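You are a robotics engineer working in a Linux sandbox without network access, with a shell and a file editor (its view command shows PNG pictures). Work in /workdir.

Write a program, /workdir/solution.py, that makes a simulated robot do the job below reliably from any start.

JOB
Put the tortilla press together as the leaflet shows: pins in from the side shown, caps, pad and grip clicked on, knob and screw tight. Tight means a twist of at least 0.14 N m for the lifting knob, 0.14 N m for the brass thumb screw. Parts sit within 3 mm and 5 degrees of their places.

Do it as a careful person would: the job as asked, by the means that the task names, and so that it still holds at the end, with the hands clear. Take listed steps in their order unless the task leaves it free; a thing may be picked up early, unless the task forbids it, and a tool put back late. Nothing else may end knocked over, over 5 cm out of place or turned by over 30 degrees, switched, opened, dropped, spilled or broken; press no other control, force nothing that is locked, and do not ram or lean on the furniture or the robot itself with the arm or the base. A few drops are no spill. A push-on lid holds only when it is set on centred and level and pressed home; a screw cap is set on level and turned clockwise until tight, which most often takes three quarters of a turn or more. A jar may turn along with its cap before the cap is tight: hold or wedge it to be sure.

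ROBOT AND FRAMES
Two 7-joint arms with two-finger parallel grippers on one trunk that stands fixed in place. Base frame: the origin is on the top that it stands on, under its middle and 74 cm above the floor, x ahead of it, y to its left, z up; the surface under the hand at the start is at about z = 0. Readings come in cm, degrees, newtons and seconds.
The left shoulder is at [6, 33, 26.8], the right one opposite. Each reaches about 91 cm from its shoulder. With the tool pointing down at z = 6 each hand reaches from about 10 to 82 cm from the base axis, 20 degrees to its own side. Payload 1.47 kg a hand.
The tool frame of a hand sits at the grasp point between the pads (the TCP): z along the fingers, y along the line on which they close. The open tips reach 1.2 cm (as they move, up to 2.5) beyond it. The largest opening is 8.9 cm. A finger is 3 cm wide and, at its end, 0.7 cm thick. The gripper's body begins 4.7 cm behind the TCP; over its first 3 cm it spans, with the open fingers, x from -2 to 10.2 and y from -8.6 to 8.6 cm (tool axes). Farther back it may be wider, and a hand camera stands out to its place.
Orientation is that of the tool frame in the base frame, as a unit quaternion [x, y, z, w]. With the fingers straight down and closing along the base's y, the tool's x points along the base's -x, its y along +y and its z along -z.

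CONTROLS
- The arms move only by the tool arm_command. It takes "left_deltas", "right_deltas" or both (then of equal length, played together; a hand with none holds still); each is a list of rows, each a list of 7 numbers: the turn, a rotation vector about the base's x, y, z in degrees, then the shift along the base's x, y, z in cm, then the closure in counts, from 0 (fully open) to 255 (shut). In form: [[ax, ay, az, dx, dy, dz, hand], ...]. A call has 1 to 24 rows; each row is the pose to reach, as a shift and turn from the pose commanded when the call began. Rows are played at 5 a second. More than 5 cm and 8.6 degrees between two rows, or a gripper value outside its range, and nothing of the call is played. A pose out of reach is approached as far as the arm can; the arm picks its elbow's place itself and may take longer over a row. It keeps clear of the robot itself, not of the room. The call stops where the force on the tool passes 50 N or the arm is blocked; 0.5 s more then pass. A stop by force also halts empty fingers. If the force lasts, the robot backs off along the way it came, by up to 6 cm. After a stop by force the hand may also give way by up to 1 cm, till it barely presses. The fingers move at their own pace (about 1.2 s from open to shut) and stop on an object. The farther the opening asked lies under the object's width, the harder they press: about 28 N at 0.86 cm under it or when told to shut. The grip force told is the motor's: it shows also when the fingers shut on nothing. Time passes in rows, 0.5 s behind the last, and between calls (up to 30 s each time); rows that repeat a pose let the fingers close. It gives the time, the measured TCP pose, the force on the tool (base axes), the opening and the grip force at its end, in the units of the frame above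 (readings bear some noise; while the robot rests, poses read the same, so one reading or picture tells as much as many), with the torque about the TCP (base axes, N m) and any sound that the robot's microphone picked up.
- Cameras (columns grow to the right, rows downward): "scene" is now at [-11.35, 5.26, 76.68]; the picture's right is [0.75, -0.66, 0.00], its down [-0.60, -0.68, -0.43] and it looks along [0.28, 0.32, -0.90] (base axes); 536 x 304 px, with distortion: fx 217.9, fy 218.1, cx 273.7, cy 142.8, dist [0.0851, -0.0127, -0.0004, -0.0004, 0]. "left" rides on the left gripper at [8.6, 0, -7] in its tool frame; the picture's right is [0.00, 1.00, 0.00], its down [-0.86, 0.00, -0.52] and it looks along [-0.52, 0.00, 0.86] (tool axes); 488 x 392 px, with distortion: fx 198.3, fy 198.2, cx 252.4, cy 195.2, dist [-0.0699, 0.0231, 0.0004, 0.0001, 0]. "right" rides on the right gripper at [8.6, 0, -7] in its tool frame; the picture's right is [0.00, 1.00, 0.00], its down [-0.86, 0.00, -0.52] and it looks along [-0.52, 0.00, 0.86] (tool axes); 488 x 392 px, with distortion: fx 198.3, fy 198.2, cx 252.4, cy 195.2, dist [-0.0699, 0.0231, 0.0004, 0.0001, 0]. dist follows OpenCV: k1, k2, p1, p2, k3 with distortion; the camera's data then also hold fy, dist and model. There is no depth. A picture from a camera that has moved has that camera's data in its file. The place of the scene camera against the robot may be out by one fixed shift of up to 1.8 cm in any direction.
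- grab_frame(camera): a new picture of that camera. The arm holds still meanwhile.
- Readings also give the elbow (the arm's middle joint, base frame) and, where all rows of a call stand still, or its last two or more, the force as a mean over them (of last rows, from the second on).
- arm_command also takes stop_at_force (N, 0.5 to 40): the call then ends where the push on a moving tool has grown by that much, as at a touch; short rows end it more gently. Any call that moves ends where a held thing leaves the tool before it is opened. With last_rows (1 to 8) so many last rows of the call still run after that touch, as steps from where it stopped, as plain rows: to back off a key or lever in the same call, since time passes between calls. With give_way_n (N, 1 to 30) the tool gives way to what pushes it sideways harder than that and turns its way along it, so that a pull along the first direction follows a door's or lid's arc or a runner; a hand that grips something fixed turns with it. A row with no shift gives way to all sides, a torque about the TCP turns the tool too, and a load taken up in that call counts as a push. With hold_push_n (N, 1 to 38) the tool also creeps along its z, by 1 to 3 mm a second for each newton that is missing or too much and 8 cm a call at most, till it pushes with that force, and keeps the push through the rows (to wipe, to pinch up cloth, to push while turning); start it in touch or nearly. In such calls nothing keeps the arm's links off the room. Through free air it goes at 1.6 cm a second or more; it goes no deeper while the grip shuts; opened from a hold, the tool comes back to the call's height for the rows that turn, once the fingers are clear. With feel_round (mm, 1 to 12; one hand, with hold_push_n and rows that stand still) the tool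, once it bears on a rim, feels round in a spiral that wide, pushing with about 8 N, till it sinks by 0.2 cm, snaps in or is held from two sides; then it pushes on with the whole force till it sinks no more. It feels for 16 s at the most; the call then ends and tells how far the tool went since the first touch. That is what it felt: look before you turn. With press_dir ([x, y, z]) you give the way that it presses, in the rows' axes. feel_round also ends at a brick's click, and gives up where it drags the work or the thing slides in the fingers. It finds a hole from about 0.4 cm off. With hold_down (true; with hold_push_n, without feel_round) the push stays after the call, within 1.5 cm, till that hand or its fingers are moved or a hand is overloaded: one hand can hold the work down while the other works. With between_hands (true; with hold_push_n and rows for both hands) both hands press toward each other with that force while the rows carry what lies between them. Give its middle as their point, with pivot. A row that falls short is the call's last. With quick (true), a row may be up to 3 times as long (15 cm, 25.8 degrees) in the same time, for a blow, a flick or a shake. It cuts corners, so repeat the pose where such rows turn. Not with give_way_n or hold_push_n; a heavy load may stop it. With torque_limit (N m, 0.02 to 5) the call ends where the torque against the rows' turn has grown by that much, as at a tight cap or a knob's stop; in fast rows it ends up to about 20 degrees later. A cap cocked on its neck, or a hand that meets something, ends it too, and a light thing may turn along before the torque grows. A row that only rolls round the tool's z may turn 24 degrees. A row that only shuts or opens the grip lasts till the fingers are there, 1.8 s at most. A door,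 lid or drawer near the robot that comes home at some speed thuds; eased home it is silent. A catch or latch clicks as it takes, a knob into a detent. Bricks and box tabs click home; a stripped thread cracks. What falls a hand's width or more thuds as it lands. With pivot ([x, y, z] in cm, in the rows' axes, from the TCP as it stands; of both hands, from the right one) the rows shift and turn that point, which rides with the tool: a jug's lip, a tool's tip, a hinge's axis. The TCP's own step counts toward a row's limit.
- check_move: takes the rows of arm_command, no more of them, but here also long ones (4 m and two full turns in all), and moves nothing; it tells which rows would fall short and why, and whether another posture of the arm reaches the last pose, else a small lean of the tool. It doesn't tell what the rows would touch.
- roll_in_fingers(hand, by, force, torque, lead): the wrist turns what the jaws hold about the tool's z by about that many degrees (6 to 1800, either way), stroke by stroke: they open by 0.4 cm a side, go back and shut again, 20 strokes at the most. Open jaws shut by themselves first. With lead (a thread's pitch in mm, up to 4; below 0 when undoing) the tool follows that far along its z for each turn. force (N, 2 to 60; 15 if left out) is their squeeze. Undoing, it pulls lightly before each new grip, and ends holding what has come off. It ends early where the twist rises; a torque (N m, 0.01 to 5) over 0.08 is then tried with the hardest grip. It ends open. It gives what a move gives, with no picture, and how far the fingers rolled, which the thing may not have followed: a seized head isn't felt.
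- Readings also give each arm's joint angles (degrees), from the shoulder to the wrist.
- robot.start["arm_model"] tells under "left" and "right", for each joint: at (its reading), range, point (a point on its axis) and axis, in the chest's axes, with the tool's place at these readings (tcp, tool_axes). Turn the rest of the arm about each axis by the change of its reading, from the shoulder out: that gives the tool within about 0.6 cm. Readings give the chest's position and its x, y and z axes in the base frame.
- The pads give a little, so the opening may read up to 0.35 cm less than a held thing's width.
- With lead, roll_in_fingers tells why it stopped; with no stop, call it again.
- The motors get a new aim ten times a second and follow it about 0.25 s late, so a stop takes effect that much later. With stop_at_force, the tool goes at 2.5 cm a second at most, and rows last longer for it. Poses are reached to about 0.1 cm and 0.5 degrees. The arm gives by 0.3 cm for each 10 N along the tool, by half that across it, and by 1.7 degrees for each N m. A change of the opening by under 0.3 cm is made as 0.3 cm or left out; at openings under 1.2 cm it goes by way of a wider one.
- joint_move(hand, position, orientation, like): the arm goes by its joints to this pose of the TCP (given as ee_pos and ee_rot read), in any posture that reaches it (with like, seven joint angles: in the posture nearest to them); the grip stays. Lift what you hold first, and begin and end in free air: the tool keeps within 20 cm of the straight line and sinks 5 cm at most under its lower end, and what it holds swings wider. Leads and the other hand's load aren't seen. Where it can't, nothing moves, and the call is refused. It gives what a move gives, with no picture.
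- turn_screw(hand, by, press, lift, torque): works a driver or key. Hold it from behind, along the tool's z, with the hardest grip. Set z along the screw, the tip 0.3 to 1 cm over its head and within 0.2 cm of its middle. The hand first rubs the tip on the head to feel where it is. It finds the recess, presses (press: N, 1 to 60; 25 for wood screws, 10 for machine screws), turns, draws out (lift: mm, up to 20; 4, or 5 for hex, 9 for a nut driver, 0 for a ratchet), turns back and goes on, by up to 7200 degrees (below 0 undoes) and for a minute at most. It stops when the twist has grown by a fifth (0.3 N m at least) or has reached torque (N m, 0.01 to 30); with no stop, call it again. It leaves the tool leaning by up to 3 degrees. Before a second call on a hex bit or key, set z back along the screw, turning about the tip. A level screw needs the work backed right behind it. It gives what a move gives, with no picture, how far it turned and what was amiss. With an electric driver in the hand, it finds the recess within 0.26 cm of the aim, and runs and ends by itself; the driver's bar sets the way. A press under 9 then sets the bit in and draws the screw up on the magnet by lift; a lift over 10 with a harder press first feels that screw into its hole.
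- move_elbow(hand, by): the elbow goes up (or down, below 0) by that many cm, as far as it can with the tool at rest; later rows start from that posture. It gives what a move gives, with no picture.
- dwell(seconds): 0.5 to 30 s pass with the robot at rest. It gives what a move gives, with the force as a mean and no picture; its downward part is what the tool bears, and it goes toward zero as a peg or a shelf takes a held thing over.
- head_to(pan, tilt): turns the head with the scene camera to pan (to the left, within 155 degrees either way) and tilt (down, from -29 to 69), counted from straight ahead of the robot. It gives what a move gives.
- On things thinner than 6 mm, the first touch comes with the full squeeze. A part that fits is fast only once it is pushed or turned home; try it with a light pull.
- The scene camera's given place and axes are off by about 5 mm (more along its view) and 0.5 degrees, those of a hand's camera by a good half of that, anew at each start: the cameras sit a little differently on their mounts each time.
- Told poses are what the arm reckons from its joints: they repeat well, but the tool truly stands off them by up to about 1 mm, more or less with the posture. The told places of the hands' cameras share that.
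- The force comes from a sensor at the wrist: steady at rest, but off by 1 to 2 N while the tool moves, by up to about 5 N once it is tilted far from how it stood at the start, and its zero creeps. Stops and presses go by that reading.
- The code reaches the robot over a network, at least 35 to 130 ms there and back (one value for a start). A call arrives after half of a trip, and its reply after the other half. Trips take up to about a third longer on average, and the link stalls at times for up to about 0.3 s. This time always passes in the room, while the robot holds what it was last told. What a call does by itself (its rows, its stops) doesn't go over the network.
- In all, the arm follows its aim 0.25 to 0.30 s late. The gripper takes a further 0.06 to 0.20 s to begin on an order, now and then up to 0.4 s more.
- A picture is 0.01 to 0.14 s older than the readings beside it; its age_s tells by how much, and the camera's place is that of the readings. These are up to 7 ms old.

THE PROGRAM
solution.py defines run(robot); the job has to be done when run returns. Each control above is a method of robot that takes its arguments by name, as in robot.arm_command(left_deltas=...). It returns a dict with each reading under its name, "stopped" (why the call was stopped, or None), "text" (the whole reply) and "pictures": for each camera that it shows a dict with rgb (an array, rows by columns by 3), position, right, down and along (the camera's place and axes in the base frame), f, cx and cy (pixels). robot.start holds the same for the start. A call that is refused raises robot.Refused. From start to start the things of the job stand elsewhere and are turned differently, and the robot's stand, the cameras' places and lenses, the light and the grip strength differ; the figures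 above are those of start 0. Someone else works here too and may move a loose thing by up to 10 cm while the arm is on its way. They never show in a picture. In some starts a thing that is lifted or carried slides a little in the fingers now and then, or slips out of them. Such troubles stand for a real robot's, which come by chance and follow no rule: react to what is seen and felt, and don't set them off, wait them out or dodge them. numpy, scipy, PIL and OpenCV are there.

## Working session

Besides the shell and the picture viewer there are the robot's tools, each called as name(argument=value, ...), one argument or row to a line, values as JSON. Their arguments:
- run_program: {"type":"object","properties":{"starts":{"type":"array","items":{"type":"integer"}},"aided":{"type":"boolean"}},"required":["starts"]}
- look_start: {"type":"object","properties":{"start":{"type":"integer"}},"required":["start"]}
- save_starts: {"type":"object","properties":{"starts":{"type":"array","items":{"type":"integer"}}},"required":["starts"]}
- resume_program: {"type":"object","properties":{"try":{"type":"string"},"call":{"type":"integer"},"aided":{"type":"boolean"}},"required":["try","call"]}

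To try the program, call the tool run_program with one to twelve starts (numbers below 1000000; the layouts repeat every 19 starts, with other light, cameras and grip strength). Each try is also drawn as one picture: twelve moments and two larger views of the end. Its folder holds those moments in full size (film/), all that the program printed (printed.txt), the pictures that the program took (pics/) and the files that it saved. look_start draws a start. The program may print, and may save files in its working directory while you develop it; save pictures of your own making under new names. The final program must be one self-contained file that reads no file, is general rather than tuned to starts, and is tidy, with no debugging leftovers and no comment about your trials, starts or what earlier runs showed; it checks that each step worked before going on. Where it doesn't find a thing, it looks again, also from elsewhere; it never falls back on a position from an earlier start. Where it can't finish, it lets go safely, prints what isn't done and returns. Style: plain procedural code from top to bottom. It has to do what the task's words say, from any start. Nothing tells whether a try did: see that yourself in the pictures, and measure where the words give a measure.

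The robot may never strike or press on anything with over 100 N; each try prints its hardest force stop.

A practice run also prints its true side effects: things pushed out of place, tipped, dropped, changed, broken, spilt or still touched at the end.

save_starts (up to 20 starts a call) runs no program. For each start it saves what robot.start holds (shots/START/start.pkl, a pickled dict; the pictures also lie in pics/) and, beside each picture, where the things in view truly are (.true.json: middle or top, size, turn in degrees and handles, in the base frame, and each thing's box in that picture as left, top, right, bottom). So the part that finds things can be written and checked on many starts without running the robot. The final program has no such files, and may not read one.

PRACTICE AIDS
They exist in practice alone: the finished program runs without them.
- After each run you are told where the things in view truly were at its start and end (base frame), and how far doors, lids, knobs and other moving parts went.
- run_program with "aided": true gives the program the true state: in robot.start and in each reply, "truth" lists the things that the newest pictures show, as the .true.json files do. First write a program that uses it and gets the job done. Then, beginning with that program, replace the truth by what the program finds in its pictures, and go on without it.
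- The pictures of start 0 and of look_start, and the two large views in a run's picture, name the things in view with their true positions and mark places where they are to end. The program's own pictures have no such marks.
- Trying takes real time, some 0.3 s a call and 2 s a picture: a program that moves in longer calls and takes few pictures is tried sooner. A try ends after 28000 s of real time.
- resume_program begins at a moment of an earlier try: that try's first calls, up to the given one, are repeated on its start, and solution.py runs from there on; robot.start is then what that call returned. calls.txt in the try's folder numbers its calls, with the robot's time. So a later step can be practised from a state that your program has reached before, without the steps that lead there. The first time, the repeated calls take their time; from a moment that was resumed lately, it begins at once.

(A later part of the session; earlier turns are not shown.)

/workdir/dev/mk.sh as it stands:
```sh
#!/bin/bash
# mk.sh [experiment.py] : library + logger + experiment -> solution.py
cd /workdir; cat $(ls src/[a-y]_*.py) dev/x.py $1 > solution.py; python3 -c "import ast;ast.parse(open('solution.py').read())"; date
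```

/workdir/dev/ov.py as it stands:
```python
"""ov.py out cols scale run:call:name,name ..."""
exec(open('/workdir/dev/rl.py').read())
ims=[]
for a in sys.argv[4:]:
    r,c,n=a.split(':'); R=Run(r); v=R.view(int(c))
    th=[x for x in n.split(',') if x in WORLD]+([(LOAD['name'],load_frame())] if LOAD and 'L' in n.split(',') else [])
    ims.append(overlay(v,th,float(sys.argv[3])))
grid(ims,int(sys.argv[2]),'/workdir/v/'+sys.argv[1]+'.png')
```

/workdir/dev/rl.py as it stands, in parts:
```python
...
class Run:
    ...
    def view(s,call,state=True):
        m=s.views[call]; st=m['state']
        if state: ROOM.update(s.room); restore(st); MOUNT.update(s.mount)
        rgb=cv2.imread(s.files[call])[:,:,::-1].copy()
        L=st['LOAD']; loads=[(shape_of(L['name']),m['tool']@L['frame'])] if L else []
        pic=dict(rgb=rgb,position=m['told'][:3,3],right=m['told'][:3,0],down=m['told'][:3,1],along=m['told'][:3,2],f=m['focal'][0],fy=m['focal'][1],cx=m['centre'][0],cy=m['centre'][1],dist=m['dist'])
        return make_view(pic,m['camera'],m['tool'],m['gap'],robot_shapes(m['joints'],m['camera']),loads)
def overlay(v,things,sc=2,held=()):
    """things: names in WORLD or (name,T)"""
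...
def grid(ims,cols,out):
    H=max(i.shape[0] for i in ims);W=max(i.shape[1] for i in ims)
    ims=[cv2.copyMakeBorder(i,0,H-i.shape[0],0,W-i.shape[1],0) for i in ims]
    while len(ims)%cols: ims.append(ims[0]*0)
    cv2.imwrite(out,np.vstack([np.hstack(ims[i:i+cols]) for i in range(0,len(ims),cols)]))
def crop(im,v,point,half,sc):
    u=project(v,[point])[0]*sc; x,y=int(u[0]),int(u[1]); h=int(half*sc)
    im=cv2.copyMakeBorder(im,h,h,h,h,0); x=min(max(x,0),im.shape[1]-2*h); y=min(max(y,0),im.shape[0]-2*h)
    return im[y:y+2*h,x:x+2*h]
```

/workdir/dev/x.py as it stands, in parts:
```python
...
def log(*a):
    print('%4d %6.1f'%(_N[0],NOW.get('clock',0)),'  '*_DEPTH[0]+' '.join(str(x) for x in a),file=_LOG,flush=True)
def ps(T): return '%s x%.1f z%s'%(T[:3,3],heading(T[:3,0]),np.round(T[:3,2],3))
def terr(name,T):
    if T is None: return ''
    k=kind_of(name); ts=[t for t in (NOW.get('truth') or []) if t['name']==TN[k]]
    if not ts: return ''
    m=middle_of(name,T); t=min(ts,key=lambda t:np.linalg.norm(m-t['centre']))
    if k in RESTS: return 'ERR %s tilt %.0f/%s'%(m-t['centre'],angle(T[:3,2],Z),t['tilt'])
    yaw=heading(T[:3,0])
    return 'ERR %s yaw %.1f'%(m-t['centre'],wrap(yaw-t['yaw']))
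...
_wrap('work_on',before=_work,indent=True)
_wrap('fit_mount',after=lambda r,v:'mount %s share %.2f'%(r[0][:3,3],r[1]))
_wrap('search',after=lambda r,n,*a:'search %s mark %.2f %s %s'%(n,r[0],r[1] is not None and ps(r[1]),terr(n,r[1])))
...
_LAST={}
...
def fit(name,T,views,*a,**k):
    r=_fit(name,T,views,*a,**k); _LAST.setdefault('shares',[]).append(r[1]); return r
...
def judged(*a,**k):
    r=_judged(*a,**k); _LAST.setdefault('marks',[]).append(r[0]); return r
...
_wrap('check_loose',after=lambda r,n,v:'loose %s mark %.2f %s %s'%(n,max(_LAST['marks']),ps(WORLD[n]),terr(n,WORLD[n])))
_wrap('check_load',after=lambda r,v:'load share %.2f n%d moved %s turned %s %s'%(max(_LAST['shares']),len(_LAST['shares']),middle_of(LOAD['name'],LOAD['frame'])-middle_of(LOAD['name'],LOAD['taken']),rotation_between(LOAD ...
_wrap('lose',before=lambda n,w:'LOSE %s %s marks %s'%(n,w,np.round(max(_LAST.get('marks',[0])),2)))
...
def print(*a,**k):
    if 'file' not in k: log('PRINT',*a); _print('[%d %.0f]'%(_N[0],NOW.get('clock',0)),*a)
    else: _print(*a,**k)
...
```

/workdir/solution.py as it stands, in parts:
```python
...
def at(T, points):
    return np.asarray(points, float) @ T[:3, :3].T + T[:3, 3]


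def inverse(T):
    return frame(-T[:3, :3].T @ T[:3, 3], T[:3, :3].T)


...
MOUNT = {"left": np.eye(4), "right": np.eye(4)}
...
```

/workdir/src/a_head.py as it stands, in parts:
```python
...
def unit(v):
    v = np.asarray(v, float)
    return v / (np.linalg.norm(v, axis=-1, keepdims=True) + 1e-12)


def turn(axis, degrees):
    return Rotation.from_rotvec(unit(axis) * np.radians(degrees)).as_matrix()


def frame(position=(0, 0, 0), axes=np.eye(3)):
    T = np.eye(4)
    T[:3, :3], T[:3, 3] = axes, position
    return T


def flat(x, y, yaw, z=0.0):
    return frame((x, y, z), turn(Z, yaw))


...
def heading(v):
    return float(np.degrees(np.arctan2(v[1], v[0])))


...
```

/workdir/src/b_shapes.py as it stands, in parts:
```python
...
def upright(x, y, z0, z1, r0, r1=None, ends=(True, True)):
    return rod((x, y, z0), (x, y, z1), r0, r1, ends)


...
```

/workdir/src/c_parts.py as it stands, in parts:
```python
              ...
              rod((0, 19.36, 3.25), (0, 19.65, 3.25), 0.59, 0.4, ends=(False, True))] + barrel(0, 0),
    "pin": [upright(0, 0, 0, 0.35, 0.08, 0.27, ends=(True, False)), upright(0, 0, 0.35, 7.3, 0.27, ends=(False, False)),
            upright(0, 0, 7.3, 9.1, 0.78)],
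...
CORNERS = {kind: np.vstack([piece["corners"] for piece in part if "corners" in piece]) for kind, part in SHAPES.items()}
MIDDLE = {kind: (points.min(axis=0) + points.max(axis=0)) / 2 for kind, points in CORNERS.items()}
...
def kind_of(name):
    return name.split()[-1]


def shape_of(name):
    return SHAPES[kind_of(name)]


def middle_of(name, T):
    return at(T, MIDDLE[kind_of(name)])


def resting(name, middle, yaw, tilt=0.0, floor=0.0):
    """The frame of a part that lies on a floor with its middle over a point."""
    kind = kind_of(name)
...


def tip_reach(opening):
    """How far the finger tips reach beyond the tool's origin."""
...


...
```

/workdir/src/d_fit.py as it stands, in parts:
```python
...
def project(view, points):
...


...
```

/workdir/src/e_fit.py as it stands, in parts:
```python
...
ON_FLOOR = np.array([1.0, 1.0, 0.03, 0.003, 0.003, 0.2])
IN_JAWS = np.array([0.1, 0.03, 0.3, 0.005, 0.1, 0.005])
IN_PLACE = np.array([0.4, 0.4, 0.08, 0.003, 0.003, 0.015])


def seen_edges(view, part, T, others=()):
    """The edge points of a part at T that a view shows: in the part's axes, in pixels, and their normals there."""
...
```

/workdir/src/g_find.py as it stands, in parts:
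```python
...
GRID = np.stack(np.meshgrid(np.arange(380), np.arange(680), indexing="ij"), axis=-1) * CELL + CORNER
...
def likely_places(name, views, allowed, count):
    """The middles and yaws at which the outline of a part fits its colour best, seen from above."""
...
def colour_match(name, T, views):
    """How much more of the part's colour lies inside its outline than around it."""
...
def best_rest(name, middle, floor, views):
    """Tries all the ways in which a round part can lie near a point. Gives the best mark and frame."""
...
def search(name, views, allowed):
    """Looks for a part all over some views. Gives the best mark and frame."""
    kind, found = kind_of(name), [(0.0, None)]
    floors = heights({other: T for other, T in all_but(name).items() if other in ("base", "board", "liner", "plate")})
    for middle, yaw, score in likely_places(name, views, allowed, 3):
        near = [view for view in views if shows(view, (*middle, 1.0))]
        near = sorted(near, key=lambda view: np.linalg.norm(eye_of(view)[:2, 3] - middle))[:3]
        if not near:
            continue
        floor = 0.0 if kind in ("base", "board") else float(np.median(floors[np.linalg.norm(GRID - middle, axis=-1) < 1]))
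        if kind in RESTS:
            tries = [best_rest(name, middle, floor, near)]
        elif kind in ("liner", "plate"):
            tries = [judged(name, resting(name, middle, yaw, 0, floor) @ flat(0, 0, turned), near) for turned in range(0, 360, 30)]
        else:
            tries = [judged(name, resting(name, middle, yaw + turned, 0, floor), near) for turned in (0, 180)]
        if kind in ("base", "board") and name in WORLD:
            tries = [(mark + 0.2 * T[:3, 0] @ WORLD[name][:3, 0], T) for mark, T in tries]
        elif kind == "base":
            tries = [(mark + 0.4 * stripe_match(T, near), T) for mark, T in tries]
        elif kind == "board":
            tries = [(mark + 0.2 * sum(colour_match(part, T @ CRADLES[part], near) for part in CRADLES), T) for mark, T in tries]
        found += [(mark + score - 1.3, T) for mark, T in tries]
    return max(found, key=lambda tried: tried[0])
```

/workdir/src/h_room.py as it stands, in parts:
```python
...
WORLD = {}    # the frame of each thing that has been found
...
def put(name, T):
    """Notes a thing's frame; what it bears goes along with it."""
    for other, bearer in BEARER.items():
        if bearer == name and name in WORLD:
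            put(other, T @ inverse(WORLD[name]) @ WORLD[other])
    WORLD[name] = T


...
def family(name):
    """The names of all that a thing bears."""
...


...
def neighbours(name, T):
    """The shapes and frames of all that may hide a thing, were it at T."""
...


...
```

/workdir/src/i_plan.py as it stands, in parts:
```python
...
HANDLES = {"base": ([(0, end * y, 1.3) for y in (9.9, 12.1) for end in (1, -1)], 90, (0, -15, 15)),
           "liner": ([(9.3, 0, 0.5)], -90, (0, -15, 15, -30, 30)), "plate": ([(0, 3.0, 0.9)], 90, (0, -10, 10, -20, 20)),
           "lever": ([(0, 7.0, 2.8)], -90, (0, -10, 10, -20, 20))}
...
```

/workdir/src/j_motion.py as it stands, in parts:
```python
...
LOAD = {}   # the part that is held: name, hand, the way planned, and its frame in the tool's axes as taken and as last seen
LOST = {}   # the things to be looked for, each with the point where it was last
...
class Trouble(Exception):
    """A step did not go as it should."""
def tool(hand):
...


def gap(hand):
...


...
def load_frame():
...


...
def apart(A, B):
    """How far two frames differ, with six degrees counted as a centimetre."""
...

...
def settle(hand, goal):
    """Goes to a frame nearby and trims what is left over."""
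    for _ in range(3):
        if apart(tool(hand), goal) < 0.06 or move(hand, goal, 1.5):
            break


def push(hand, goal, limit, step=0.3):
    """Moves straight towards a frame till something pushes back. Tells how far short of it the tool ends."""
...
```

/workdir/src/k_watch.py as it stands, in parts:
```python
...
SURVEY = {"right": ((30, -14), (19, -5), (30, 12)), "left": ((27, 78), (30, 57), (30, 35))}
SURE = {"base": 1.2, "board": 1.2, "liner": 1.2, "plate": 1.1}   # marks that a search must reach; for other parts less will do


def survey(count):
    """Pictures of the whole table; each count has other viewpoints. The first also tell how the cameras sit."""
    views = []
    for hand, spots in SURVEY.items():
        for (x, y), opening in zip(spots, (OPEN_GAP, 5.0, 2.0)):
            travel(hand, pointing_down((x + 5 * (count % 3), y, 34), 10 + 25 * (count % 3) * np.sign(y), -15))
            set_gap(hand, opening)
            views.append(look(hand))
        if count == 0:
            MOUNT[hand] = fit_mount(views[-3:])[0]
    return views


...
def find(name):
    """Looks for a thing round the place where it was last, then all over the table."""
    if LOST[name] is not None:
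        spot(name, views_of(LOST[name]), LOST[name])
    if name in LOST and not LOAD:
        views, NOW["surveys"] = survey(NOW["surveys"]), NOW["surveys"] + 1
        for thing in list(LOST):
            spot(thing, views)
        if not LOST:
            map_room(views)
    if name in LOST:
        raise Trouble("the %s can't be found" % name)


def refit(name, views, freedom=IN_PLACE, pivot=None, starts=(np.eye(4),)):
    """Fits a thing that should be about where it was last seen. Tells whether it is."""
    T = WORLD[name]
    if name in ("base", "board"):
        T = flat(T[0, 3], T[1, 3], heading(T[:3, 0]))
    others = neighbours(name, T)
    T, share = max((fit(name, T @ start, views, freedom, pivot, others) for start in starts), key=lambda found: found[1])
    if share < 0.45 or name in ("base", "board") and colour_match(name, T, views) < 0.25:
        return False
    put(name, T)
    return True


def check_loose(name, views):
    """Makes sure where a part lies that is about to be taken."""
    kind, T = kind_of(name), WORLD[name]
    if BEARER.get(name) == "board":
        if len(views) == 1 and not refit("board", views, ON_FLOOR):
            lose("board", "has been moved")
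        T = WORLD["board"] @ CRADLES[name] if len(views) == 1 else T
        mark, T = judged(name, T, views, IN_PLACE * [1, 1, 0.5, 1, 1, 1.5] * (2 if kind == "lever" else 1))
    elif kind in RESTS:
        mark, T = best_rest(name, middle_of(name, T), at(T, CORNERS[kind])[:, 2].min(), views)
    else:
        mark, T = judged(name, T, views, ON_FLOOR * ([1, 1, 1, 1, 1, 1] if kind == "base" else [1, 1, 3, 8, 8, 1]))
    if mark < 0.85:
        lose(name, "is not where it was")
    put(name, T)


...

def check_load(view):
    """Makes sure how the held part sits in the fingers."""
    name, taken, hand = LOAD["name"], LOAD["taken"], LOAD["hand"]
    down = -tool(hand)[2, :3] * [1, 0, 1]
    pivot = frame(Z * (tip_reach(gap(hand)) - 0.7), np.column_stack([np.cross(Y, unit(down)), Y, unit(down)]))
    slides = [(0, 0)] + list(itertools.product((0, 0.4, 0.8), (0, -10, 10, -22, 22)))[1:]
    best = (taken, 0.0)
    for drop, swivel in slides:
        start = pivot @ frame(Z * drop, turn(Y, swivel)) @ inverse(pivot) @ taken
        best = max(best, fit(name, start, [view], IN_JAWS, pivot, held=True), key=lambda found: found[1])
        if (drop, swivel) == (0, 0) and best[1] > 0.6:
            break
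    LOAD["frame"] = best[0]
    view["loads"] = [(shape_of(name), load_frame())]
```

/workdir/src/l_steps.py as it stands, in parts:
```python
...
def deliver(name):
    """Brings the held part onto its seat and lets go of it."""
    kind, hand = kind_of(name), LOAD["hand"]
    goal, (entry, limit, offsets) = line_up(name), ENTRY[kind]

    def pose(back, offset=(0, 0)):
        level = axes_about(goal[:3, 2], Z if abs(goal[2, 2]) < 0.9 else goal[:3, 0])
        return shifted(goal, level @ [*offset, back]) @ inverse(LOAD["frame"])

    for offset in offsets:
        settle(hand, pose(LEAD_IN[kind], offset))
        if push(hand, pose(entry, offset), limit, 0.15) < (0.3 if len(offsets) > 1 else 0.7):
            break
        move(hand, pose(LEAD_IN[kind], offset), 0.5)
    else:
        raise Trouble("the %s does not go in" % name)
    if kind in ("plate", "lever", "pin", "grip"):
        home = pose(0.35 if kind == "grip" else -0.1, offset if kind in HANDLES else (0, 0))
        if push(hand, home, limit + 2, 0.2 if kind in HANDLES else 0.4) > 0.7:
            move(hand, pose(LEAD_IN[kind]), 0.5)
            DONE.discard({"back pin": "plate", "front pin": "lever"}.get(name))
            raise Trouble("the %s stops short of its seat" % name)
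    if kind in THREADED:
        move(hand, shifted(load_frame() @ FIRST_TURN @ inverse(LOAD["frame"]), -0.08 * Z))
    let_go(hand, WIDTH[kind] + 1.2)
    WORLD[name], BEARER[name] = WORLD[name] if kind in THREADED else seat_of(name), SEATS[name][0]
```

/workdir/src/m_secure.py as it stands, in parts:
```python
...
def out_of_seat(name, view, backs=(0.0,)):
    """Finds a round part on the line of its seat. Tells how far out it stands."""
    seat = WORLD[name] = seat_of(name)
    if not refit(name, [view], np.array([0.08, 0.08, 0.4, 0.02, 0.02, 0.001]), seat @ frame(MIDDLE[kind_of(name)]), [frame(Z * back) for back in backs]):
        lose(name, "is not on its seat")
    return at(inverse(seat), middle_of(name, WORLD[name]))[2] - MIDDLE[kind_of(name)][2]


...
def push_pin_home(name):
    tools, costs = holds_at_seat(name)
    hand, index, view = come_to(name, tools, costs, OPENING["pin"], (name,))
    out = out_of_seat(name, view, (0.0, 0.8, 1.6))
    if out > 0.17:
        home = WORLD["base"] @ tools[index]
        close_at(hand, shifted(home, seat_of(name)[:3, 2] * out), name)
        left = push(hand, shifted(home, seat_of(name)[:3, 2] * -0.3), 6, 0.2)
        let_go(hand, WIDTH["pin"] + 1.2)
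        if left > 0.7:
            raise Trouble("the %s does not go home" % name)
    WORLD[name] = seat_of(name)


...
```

```bash
cd /workdir; cut -c1-200 runs/026_start9/log.txt | grep -v "look " | awk '($1>=1 && $1<=16) || ($1>=76 && $1<=89) || ($1>=145 && $1<=160)|| ($1>=190 && $1<=200)|| ($1>=230 && $1<=243)'
```

```text
   5   10.9     . joint r [42.29, -18.85, 29.71] F [-0.1  0.1 -0.4] gap 8.88   t=12.9
   7   19.2     travelled right [ 30.   -14.    34.04] x9.7 z[ 0.25  0.04 -0.97] q[ -6. -56.  30. 138.  24.  78.   4.]
  10   20.4     . joint r [30.0, -13.98, 34.08] F [-0.2 -0.1  0. ] gap 8.88   t=22.3
  11   23.9     travelled right [18.97 -4.99 33.97] x10.1 z[ 0.26  0.04 -0.97] q[ 45. -43.  20. 136.   2.  77.  51.]
  14   27.4     travelled right [30.04 12.03 34.05] x10.2 z[ 0.26  0.05 -0.96] q[ 39.  -1.  28. 103. -13.  70.  60.]
  16   28.8     mount [0.03 0.31 0.45] share 0.83
  76  135.0     . arm_c l [35.01, 10.6, 12.51] F [-0.6  0.3 -4.8] gap 1.2   t=138.6
  76  138.6     travelled left [35.01 10.6  12.51] x-3.9 z[ 0.33 -0.03 -0.94] q[ 97. -32. -57. 156. -62.  44.  84.]
  77  138.6     load share 0.90 n1 moved [-0.03  0.   -0.06] turned [-0.1 -0.4 -0.2] ERR [-0.04  0.04  0.04] yaw 0.1
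  77  138.6     refit base False share 0.89 col 0.00 [32.79 10.75 -0.01] x-94.0 z[ 0. -0.  1.] ERR [-0.21 -0.05  0.23] yaw -0.0
  77  138.6     LOSE base has been moved marks 0
  77  138.6 PRINT plate: the base has been moved
  77  138.6 == work_on plate
  77  138.6   find base
  78  138.6     . arm_c l [37.67, 7.89, 20.37] F [ 0.5 -0.3 -4.3] gap 1.2   t=141.1
  78  141.1     travelled left [37.67  7.89 20.37] x-29.9 z[-0.15  0.09 -0.98] q[126. -27. -79. 122. -24.  75.  29.]
  80  141.1     . arm_c l [32.79, 5.15, 20.33] F [ 0.7 -0.2 -4.4] gap 1.2   t=143.8
  80  143.8     travelled left [32.79  5.15 20.33] x-90.0 z[-0.01  0.17 -0.98] q[133. -35. -72. 126. -37.  80. -11.]
  82  143.8     . arm_c l [37.66, 13.58, 20.28] F [ 0.4 -0.1 -4.4] gap 1.2   t=148.3
  82  148.3     travelled left [37.66 13.58 20.28] x30.1 z[-0.15 -0.09 -0.98] q[ 95. -30. -61. 134. -18.  67.  76.]
  83  148.3     search base mark 0.14 [37.52  3.82  0.  ] x-37.9 z[-0.  0.  1.] ERR [ 4.52 -6.98  0.24] yaw 56.1 cpu 2.5
  83  148.3 PRINT plate: the base can't be found
  83  148.3 == work_on plate
  83  148.3   find base
  84  148.3     . arm_c l [37.67, 7.94, 20.4] F [ 0.6 -0.3 -4.2] gap 1.2   t=153.5
  84  153.5     travelled left [37.67  7.94 20.4 ] x-30.2 z[-0.15  0.09 -0.98] q[124. -24. -79. 122. -21.  74.  26.]
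  86  153.5     . arm_c l [32.77, 5.19, 20.26] F [ 0.6 -0.4 -4.3] gap 1.2   t=156.2
  86  156.2     travelled left [32.77  5.19 20.26] x-89.6 z[-0.01  0.17 -0.98] q[131. -32. -71. 127. -35.  78. -12.]
  88  156.2     . arm_c l [37.65, 13.53, 20.37] F [ 0.3 -0.1 -4.5] gap 1.2   t=160.7
  88  160.7     travelled left [37.65 13.53 20.37] x29.4 z[-0.15 -0.08 -0.98] q[ 94. -28. -61. 133. -17.  67.  74.]
  89  160.7     search base mark 0.16 [37.5   3.84  0.  ] x-38.6 z[0. 0. 1.] ERR [ 4.5  -6.96  0.24] yaw 55.4 cpu 2.2
  89  160.7 PRINT plate: the base can't be found
  89  160.7 == work_on plate
  89  160.7   set_down 
 146  243.8     push left 0.05 lim 6 at [ 27.42 -13.38   3.63]
 147  245.2     closed on back pin gap 1.55 at [ 27.43 -13.38   3.64] x-89.8 z[ 0. -0. -1.]
 148  246.8     push left 0.10 lim 10 at [ 27.51 -13.32   5.14]
 148  246.8 == work_on back pin
 148  246.8   deliver back pin
 150  251.0     travelled left [43.28 22.53  8.81] x-94.0 z[ 0. -0. -1.] q[ -0.  -2.  16. 145.   1.  37. -79.]
 151  251.0     load share 0.75 n1 moved [ 0.02  0.03 -0.05] turned [0.  1.2 0. ] ERR [-0.06 -0.01  0.07] tilt 91/90
 151  251.0     refit base True share 0.83 col 0.74 [32.89 10.56  0.02] x-93.4 z[0. 0. 1.] ERR [-0.1  -0.24  0.26] yaw 0.6
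 152  253.6     push left 0.08 lim 6 at [43.32 22.41  5.26]
 153  253.6     load share 0.69 n1 moved [-0.08  0.03  0.11] turned [ 0.  -0.4  0. ] ERR [ 0.01  0.02 -0.16] tilt 88/92
 153  253.6     refit base True share 0.75 col 0.47 [32.84 10.64  0.21] x-93.7 z[0. 0. 1.] ERR [-0.15 -0.16  0.45] yaw 0.3
 155  257.5     push left 0.06 lim 6 at [43.18 21.05  5.43]
 156  257.5     . arm_c l [42.96, 16.66, 5.33] F [ 2.  -1.4 -3.6] gap 1.52 stopped in row 14 (left hand): the force on the tool changed by as muc  t=260.8
 157  260.8     . arm_c l [42.99, 16.7, 5.36] F [ 3.4 -0.9 -4.2] gap 1.52 stopped in row 3 (left hand): the force on the tool changed by as much  t=262.1
 157  262.1     push left 2.11 lim 8 at [42.99 16.7   5.36]
 158  265.2 PRINT back pin: the back pin stops short of its seat
 158  265.2 == work_on plate
 158  265.2   set_down 
 191  314.3     travelled left [43.43 22.29  9.18] x-94.5 z[ 0.   -0.01 -1.  ] q[ 38.  -2. -22. 144.  -1.  37. -78.]
 192  314.3     load share 0.77 n1 moved [0.1  0.03 0.09] turned [-0.   0.6  0.1] ERR [-0.06 -0.06  0.11] tilt 91/93
 192  314.3     refit base True share 0.78 col 0.77 [32.86 10.44  0.02] x-93.7 z[0. 0. 1.] ERR [-0.04 -0.25  0.26] yaw 0.3
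 193  316.6     push left 0.06 lim 6 at [43.22 22.38  5.83]
 194  316.6     load share 0.67 n1 moved [-0.02  0.04  0.29] turned [-0.  -1.   0.1] ERR [-0.   -0.01 -0.11] tilt 88/94
 194  316.6     refit base True share 0.73 col 0.45 [32.8  10.54  0.27] x-94.0 z[ 0.01 -0.    1.  ] ERR [-0.09 -0.16  0.51] yaw -0.0
 196  320.5     push left 0.06 lim 6 at [43.24 20.99  6.09]
 197  320.5     . arm_c l [43.04, 17.89, 6.02] F [ 2.4 -3.  -4.4] gap 1.55 stopped in row 10 (left hand): the force on the tool changed by as muc  t=323.0
 198  323.0     . arm_c l [43.04, 17.73, 6.02] F [ 2.5 -2.7 -4.2] gap 1.55 stopped in row 3 (left hand): the force on the tool changed by as much  t=324.2
 199  324.2     . arm_c l [43.05, 17.64, 6.03] F [ 2.8 -1.4 -3.8] gap 1.55 stopped in row 3 (left hand): the force on the tool changed by as much  t=325.4
 199  325.4     push left 3.08 lim 8 at [43.05 17.64  6.03]
 200  328.1 PRINT back pin: the back pin stops short of its seat
 200  328.1 == work_on plate
 200  328.1   set_down 
 230  370.8     push left 0.06 lim 10 at [35.14 33.95  4.49]
 230  370.8 == work_on back pin
 230  370.8   deliver back pin
 232  375.6     travelled left [43.26 22.57  9.25] x-93.9 z[ 0.   -0.01 -1.  ] q[ 34.  -3. -19. 145.  -1.  37. -78.]
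 233  375.6     load share 0.78 n1 moved [ 0.13  0.01 -0.19] turned [-0.   3.9 -0.1] ERR [-0.06 -0.02  0.15] tilt 94/89
 233  375.6     refit base True share 0.89 col 0.78 [32.84 10.55  0.  ] x-93.3 z[0. 0. 1.] ERR [-0.06 -0.14  0.24] yaw 0.7
 234  377.9     push left 0.03 lim 6 at [43.16 22.46  5.82]
 235  377.9     load share 0.66 n1 moved [ 0.03  0.03 -0.01] turned [-0.   2.   0.1] ERR [-0.04  0.05 -0.02] tilt 88/94
 235  377.9     refit base True share 0.68 col 0.76 [32.73 10.66  0.08] x-94.0 z[0. 0. 1.] ERR [-0.16 -0.04  0.32] yaw -0.0
 237  381.8     push left 0.04 lim 6 at [43.1  20.99  5.92]
 238  381.8     . arm_c l [42.72, 14.79, 5.81] F [ 3.5  2.1 -2.3] gap 1.55   t=385.8
 238  385.8     push left 0.19 lim 8 at [42.72 14.79  5.81]
 240  388.8     let go
 240  388.8 == work_on back pin
 241  389.8   travelled left [42.61 14.77 10.23] x-94.1 z[ 0.  0. -1.] q[ 39.   0. -12. 140.   0.  40. -68.]
 243  390.8   refit base True share 0.87 col 0.80 [32.82 10.67 -0.04] x-93.8 z[ 0. -0.  1.] ERR [-0.08 -0.03  0.19] yaw 0.2
 243  390.8   refit back pin True share 0.76 col 0.27 [42.12  5.66  3.58] x-81.8 z[0.08 0.99 0.  ] ERR [-0.01 -0.14  0.09] tilt 90/90
 243  390.8   out_of_seat back pin -0.12
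 243  390.8 == work_on back cap
 243  390.8   fetch back cap
 243  390.8     way_to_seat left cost 2.5 start-tool [ 27.55 -26.92   3.67] x90.1 z[ 0. -0. -1.] goal-tool [42.    4.22  5.65] x86.2 z[ 0.  0. -1.]
```

```bash
cd /workdir; cat > /tmp/d.py <<'E'
exec(open('/workdir/dev/rl.py').read())
ims=[]
for r,cs in (('026_start1',(113,155,189)),('026_start9',(151,256)),('026_start4',(113,))):
  R=Run(r)
  for c in cs:
    v=R.view(c); n=LOAD['name']; T=tool(LOAD['hand'])@LOAD['taken']
    if 'pin' in n:
        im=overlay(v,[(n,T)],5); u=project(v,[at(T,(0,0,9))])[0]; im=im[:int(u[1]+15)*5,int(u[0]-30)*5:int(u[0]+30)*5]; ims.append(im)
    else: ims.append(crop(overlay(v,[(n,T)],5),v,middle_of(n,T),30,5))
grid(ims,6,'/workdir/v/a.png')
E
python3 /tmp/d.py
```

```text
(no output)
```

View /workdir/v/a.png

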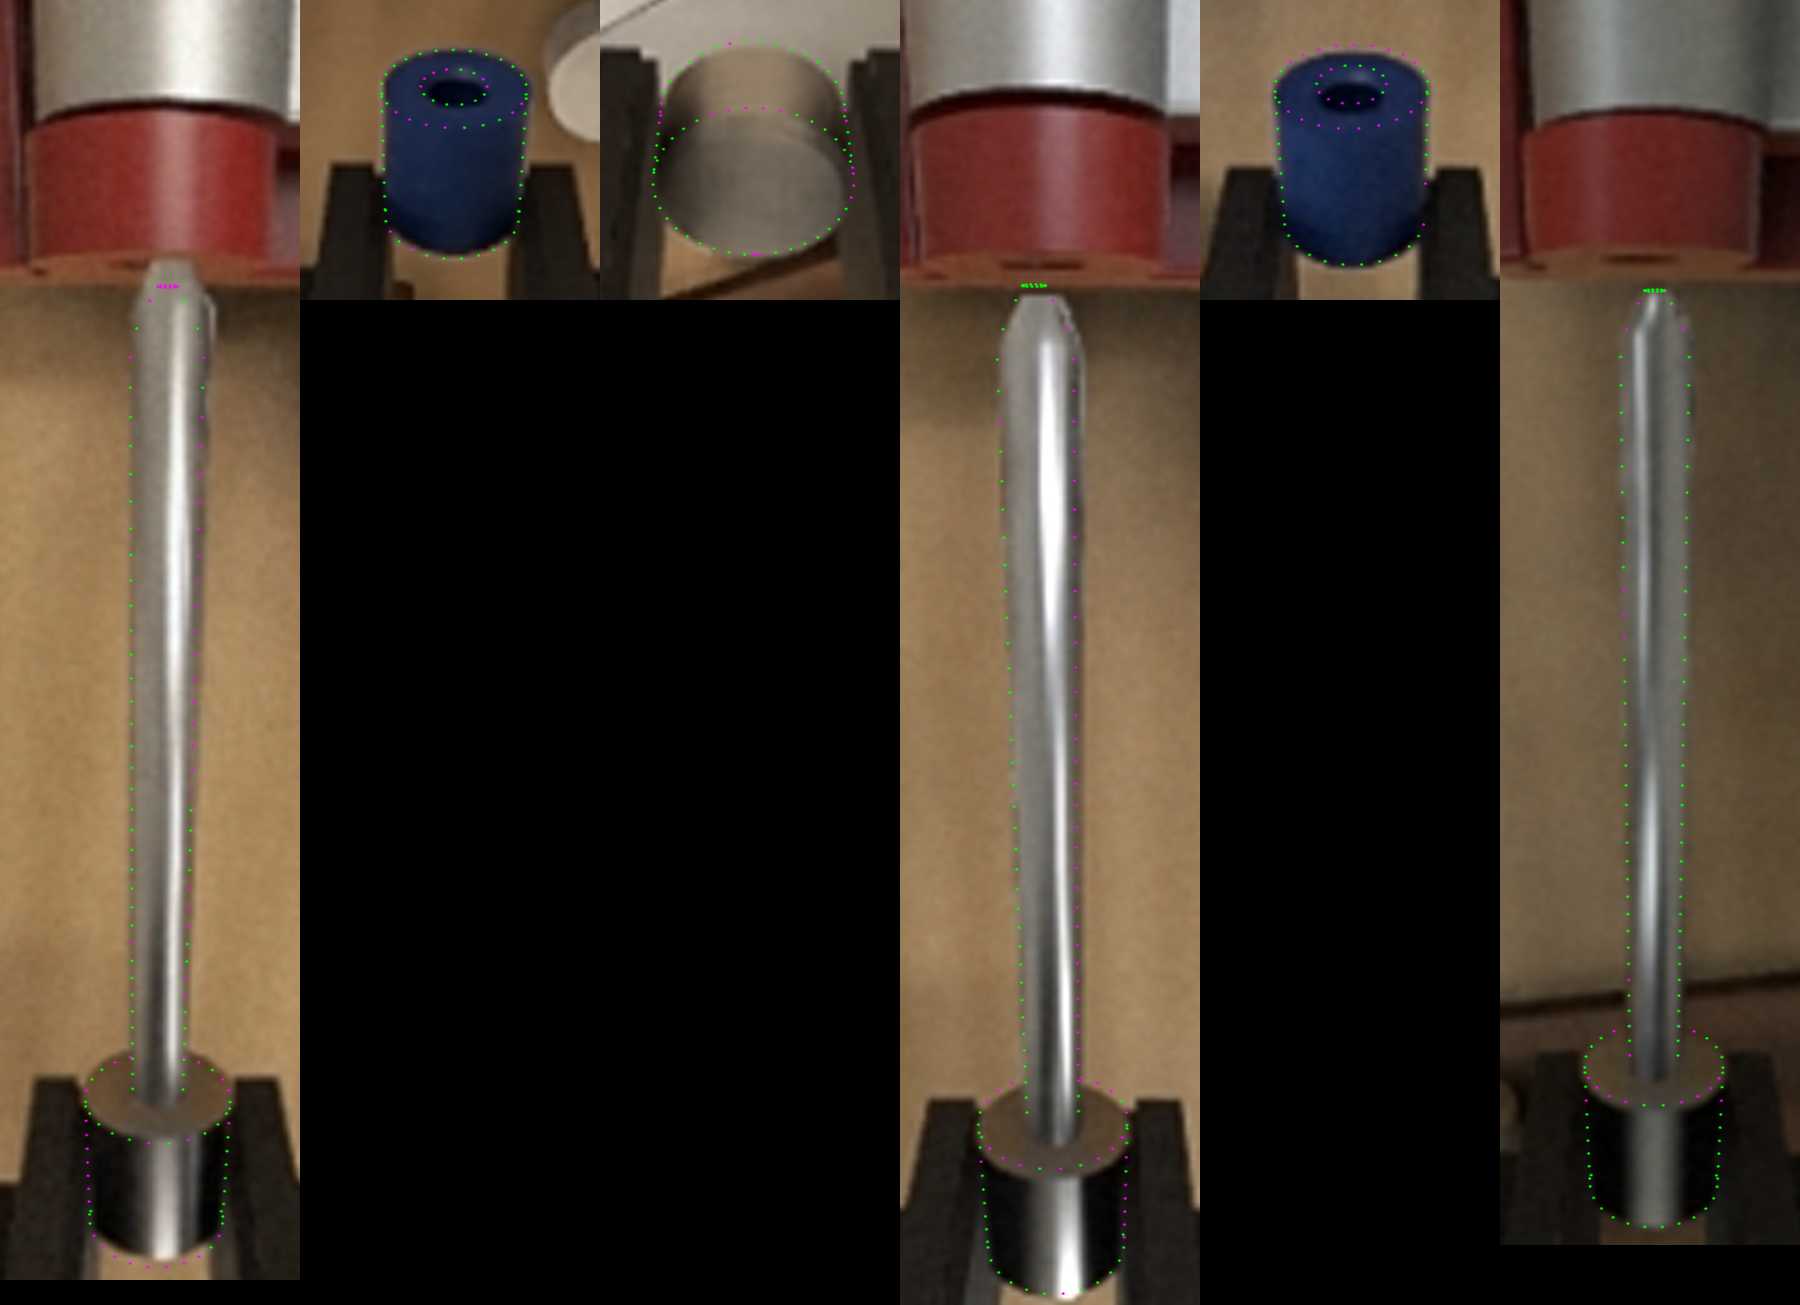

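```bash
cd /workdir; python3 - <<'E'
import re
def sub(f,a,b):
    s=open(f).read(); assert a in s,(f,a); open(f,'w').write(s.replace(a,b))
def between(f,a,b,new):
    s=open(f).read(); i=s.index(a); j=s.index(b,i) if b else len(s); open(f,'w').write(s[:i]+new+s[j:])
sub('src/c_parts.py','[upright(0, 0, 0, 0.35, 0.08, 0.27, ends=(True, False)), upright(0, 0, 0.35, 7.3, 0.27, ends=(False, False)),','[upright(0, 0, 0, 0.35, 0.14, 0.28, ends=(True, False)), upright(0, 0, 0.35, 7.3, 0.28, ends=(False, False)),')
sub('src/e_fit.py','IN_JAWS = np.array([0.1, 0.03, 0.3, 0.005, 0.1, 0.005])\n','AS_TAKEN = np.array([0.1, 0.03, 0.005, 0.001, 0.001, 0.005])\nSLID = np.array([0.03, 0.03, 0.3, 0.001, 0.1, 0.005])\n')
between('src/k_watch.py','def refit(','def check_loose(','''def refit(name, views, freedom=IN_PLACE, pivot=None, starts=NEARBY, enough=0.75):
    """Fits a thing that should be about where it was last seen. Tells whether it is."""
    others, best = neighbours(name, WORLD[name]), (WORLD[name], 0.0)
    for start in starts:
        if best[1] < enough:
            best = max(best, fit(name, WORLD[name] @ start, views, freedom, pivot, others), key=lambda found: found[1])
    T, share = best
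    if share < 0.5 or share + colour_match(name, T, views) < 0.7:
        return False
    put(name, T)
    return True


''')
sub('src/k_watch.py','def survey(count)','NEARBY = [frame(shift) for shift in (0 * X, 0.7 * X, -0.7 * X, 0.7 * Y, -0.7 * Y)]\n\n\ndef survey(count)')
sub('src/k_watch.py','   # marks that a search must reach; for other parts less will do\n\n\n','   # marks that a search must reach; for other parts less will do\n')
sub('src/h_room.py','''what it bears goes along with it."""
''','''what it bears goes along with it."""
    if name in ("base", "board"):
        T = flat(T[0, 3], T[1, 3], heading(T[:3, 0]))
''')
sub('src/k_watch.py','IN_PLACE * [1, 1, 0.5, 1, 1, 1.5] * (2 if kind == "lever" else 1))','IN_PLACE * [1, 1, 0.1, 0.3, 0.3, 1.5] * (2 if kind == "lever" else 1))')
sub('src/k_watch.py','''        mark, T = best_rest(name, middle_of(name, T), at(T, CORNERS[kind])[:, 2].min(), views)
''','''        mark, T = judged(name, T, views)
        other = best_rest(name, middle_of(name, T), at(WORLD[name], CORNERS[kind])[:, 2].min(), views)
        mark, T = other if other[0] > mark + 0.2 else (mark, T)
''')
between('src/k_watch.py','def check_load(',None,'''def check_load(view):
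    """Makes sure how the held part sits in the fingers: as it was taken, unless a slide fits clearly better."""
    name, taken, hand = LOAD["name"], LOAD["taken"], LOAD["hand"]
    down = unit(-tool(hand)[2, :3] * [1, 0, 1])
    pivot = frame(Z * (tip_reach(gap(hand)) - 0.7), np.column_stack([np.cross(Y, down), Y, down]))
    T, share = fit(name, taken, [view], AS_TAKEN, pivot, held=True)
    if share < 0.62:
        starts = [pivot @ frame(Z * drop, turn(Y, swivel)) @ inverse(pivot) for drop in (0, 0.4, 0.8) for swivel in (0, -10, 10, -22, 22)]
        slid = max((fit(name, start @ taken, [view], SLID, pivot, held=True) for start in starts), key=lambda found: found[1])
        T = slid[0] if slid[1] > share + 0.22 else T
    LOAD["frame"] = T
    view["loads"] = [(shape_of(name), load_frame())]


''')
sub('src/k_watch.py','''    if name in LOST:
        raise Trouble("the %s can't be found" % name)''','''    if name in LOST:
        if LOAD:
            LOAD["misses"] = np.inf
        raise Trouble("the %s can't be found" % name)''')
sub('src/m_secure.py','seat @ frame(MIDDLE[kind_of(name)]), [frame(Z * back) for back in backs]):','seat @ frame(MIDDLE[kind_of(name)]),\n                 [frame(Z * back) for back in backs], 1.0):')
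sub('src/m_secure.py','''    out = out_of_seat(name, view, (0.0, 0.8, 1.6))
    if out > 0.17:''','''    out = out_of_seat(name, view, np.arange(0, 5, 0.8))
    if out > 0.17:''')
sub('src/l_steps.py','''        if push(hand, home, limit + 2, 0.2 if kind in HANDLES else 0.4) > 0.7:''','''        if push(hand, home, limit + (kind != "pin") * 2, 0.2 if kind in HANDLES else 0.4) > (4.5 if kind == "pin" else 0.7):''')
sub('src/j_motion.py','if apart(tool(hand), goal) < 0.06 or','if apart(tool(hand), goal) < 0.08 or')
sub('dev/x.py',"terr(LOAD['name'],load_frame())))","terr(LOAD['name'],load_frame()))+' TAKEN '+terr(LOAD['name'],tool(LOAD['hand'])@LOAD['taken'])+' s0 %.2f'%_LAST['shares'][0])")
sub('dev/x.py',"r[0][:3,3],r[1]))","r[0][:3,3]-[8.6,0,-7],r[1]))")
E
cat > /tmp/d.py <<'E'
exec(open('/workdir/dev/rl.py').read())
for r,css in (('026_start1',[(57,59,61),(194,196,198),(216,218,220)]),('026_start4',[(161,163,165),(181,183,185)])):
    R=Run(r)
    for cs in css:
        vs=[R.view(c) for c in cs]
        allowed=(GRID[...,0]>-5)&(np.linalg.norm(GRID-LOST['base'][:2],axis=-1)<16)
        print(cs,likely_places('base',vs,allowed,3))
        m,T=search('base',vs,allowed); print(m,ps(T),terr('base',T), judged('base',T,vs)[0], colour_match('base',T,vs))
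E
python3 /tmp/d.py
```

```text
(57, 59, 61) [(array([33.75, 26.75]), np.float64(90.0), 1.3243727684020996), (array([41.5 , 28.75]), np.float64(140.0), 0.6132707595825195), (array([25.75, 26.75]), np.float64(120.0), 0.5952764749526978)]
1.8770318241281856 [34.22 26.63  0.02] x-86.2 z[-0.  0.  1.] ERR [-0.08  0.04  0.26] yaw -0.2 1.6927054715640653 0.9012765288352966
(194, 196, 198) [(array([34.  , 26.25]), np.float64(90.0), 1.2617429494857788), (array([42. , 25.5]), np.float64(30.0), 0.628047525882721), (array([26.25, 28.25]), np.float64(110.0), 0.5885486006736755)]
1.1057256221482528 [34.27 25.97  0.  ] x-89.4 z[ 0. -0.  1.] ERR [-0.13 -0.53  0.24] yaw -3.4 0.932407810173064 0.3459022641181946
(216, 218, 220) [(array([34.  , 26.25]), np.float64(90.0), 1.285778522491455), (array([42.  , 25.25]), np.float64(30.0), 0.6490464210510254), (array([26.25, 28.25]), np.float64(110.0), 0.5995708107948303)]
1.242303603185151 [34.27 25.95 -0.01] x-89.4 z[ 0. -0.  1.] ERR [-0.13 -0.55  0.23] yaw -3.4 1.0311682742647177 0.4068453311920166
(161, 163, 165) [(array([37.5 , 27.25]), np.float64(80.0), 1.2091405391693115), (array([29.75, 29.25]), np.float64(40.0), 0.6431107521057129), (array([43.75, 32.25]), np.float64(30.0), 0.5764146447181702)]
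1.0129988056049022 [37.63 27.39 -0.  ] x80.7 z[-0.  0.  1.] ERR [-0.57 -0.01  0.24] yaw 0.7 0.9072432356523283 0.4659966230392456
(181, 183, 185) [(array([37.5, 27.5]), np.float64(80.0), 1.1689035892486572), (array([29.5 , 27.75]), np.float64(50.0), 0.6518078446388245), (array([43.75, 22.5 ]), np.float64(10.0), 0.582032322883606)]
0.9697723661419995 [37.68 27.43 -0.01] x80.6 z[-0.  0.  1.] ERR [-0.53  0.03  0.23] yaw 0.6 1.045890835538569 0.46558454632759094
```

```bash
cd /workdir; cat > dev/ed.py <<'E'
def sub(f,a,b):
    f='/workdir/'+f; s=open(f).read(); assert a in s,(f,a); open(f,'w').write(s.replace(a,b))
def between(f,a,b,new):
    f='/workdir/'+f; s=open(f).read(); i=s.index(a); j=s.index(b,i) if b else len(s); open(f,'w').write(s[:i]+new+s[j:])
E
python3 - <<'E'
exec(open('/workdir/dev/ed.py').read())
sub('src/k_watch.py','NEARBY = [frame(shift) for shift in (0 * X, 0.7 * X, -0.7 * X, 0.7 * Y, -0.7 * Y)]\n','')
sub('src/e_fit.py','IN_PLACE = np.array([0.4, 0.4, 0.08, 0.003, 0.003, 0.015])\n','IN_PLACE = np.array([0.4, 0.4, 0.08, 0.003, 0.003, 0.015])\n# Fresh starts for a fit that may have caught the wrong edges.\nNEARBY = [flat(*start) for start in ((0, 0, 0), (0.7, 0, 0), (-0.7, 0, 0), (0, 0.7, 0), (0, -0.7, 0), (0, 0, 4), (0, 0, -4))]\n')
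sub('src/g_find.py','''            tries = [judged(name, resting(name, middle, yaw + turned, 0, floor), near) for turned in (0, 180)]
''','''            starts = NEARBY if family(name) and score > 0.9 else NEARBY[:1]
            tries = [judged(name, resting(name, middle, yaw + turned, 0, floor) @ start, near) for turned in (0, 180) for start in starts]
''')
E
python3 /tmp/d.py | grep -v array; dev/mk.sh
```

```text
1.8770318241281856 [34.22 26.63  0.02] x-86.2 z[-0.  0.  1.] ERR [-0.08  0.04  0.26] yaw -0.2 1.6927054715640653 0.9012765288352966
1.5669751974717732 [34.32 26.46  0.05] x-86.1 z[ 0. -0.  1.] ERR [-0.08 -0.04  0.29] yaw -0.1 1.4222645515240497 0.5534319877624512
1.6393994059422219 [34.31 26.45  0.03] x-86.1 z[ 0. -0.  1.] ERR [-0.09 -0.05  0.27] yaw -0.1 1.4706041088885506 0.5956032872200012
1.3421611699048774 [38.16 27.36  0.03] x80.7 z[-0.  0.  1.] ERR [-0.04 -0.04  0.27] yaw 0.7 1.2435980341006057 0.471474826335907
1.298346095477475 [38.17 27.37  0.04] x80.6 z[-0.  0.  1.] ERR [-0.03 -0.03  0.28] yaw 0.6 1.2299676235242138 0.4704350233078003
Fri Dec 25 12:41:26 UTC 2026
```

```bash
cd /workdir; sed -i 's/SURE = {"base": 1.2,/SURE = {"base": 1.0,/' src/k_watch.py; dev/mk.sh
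```

```text
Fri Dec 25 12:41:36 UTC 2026
```

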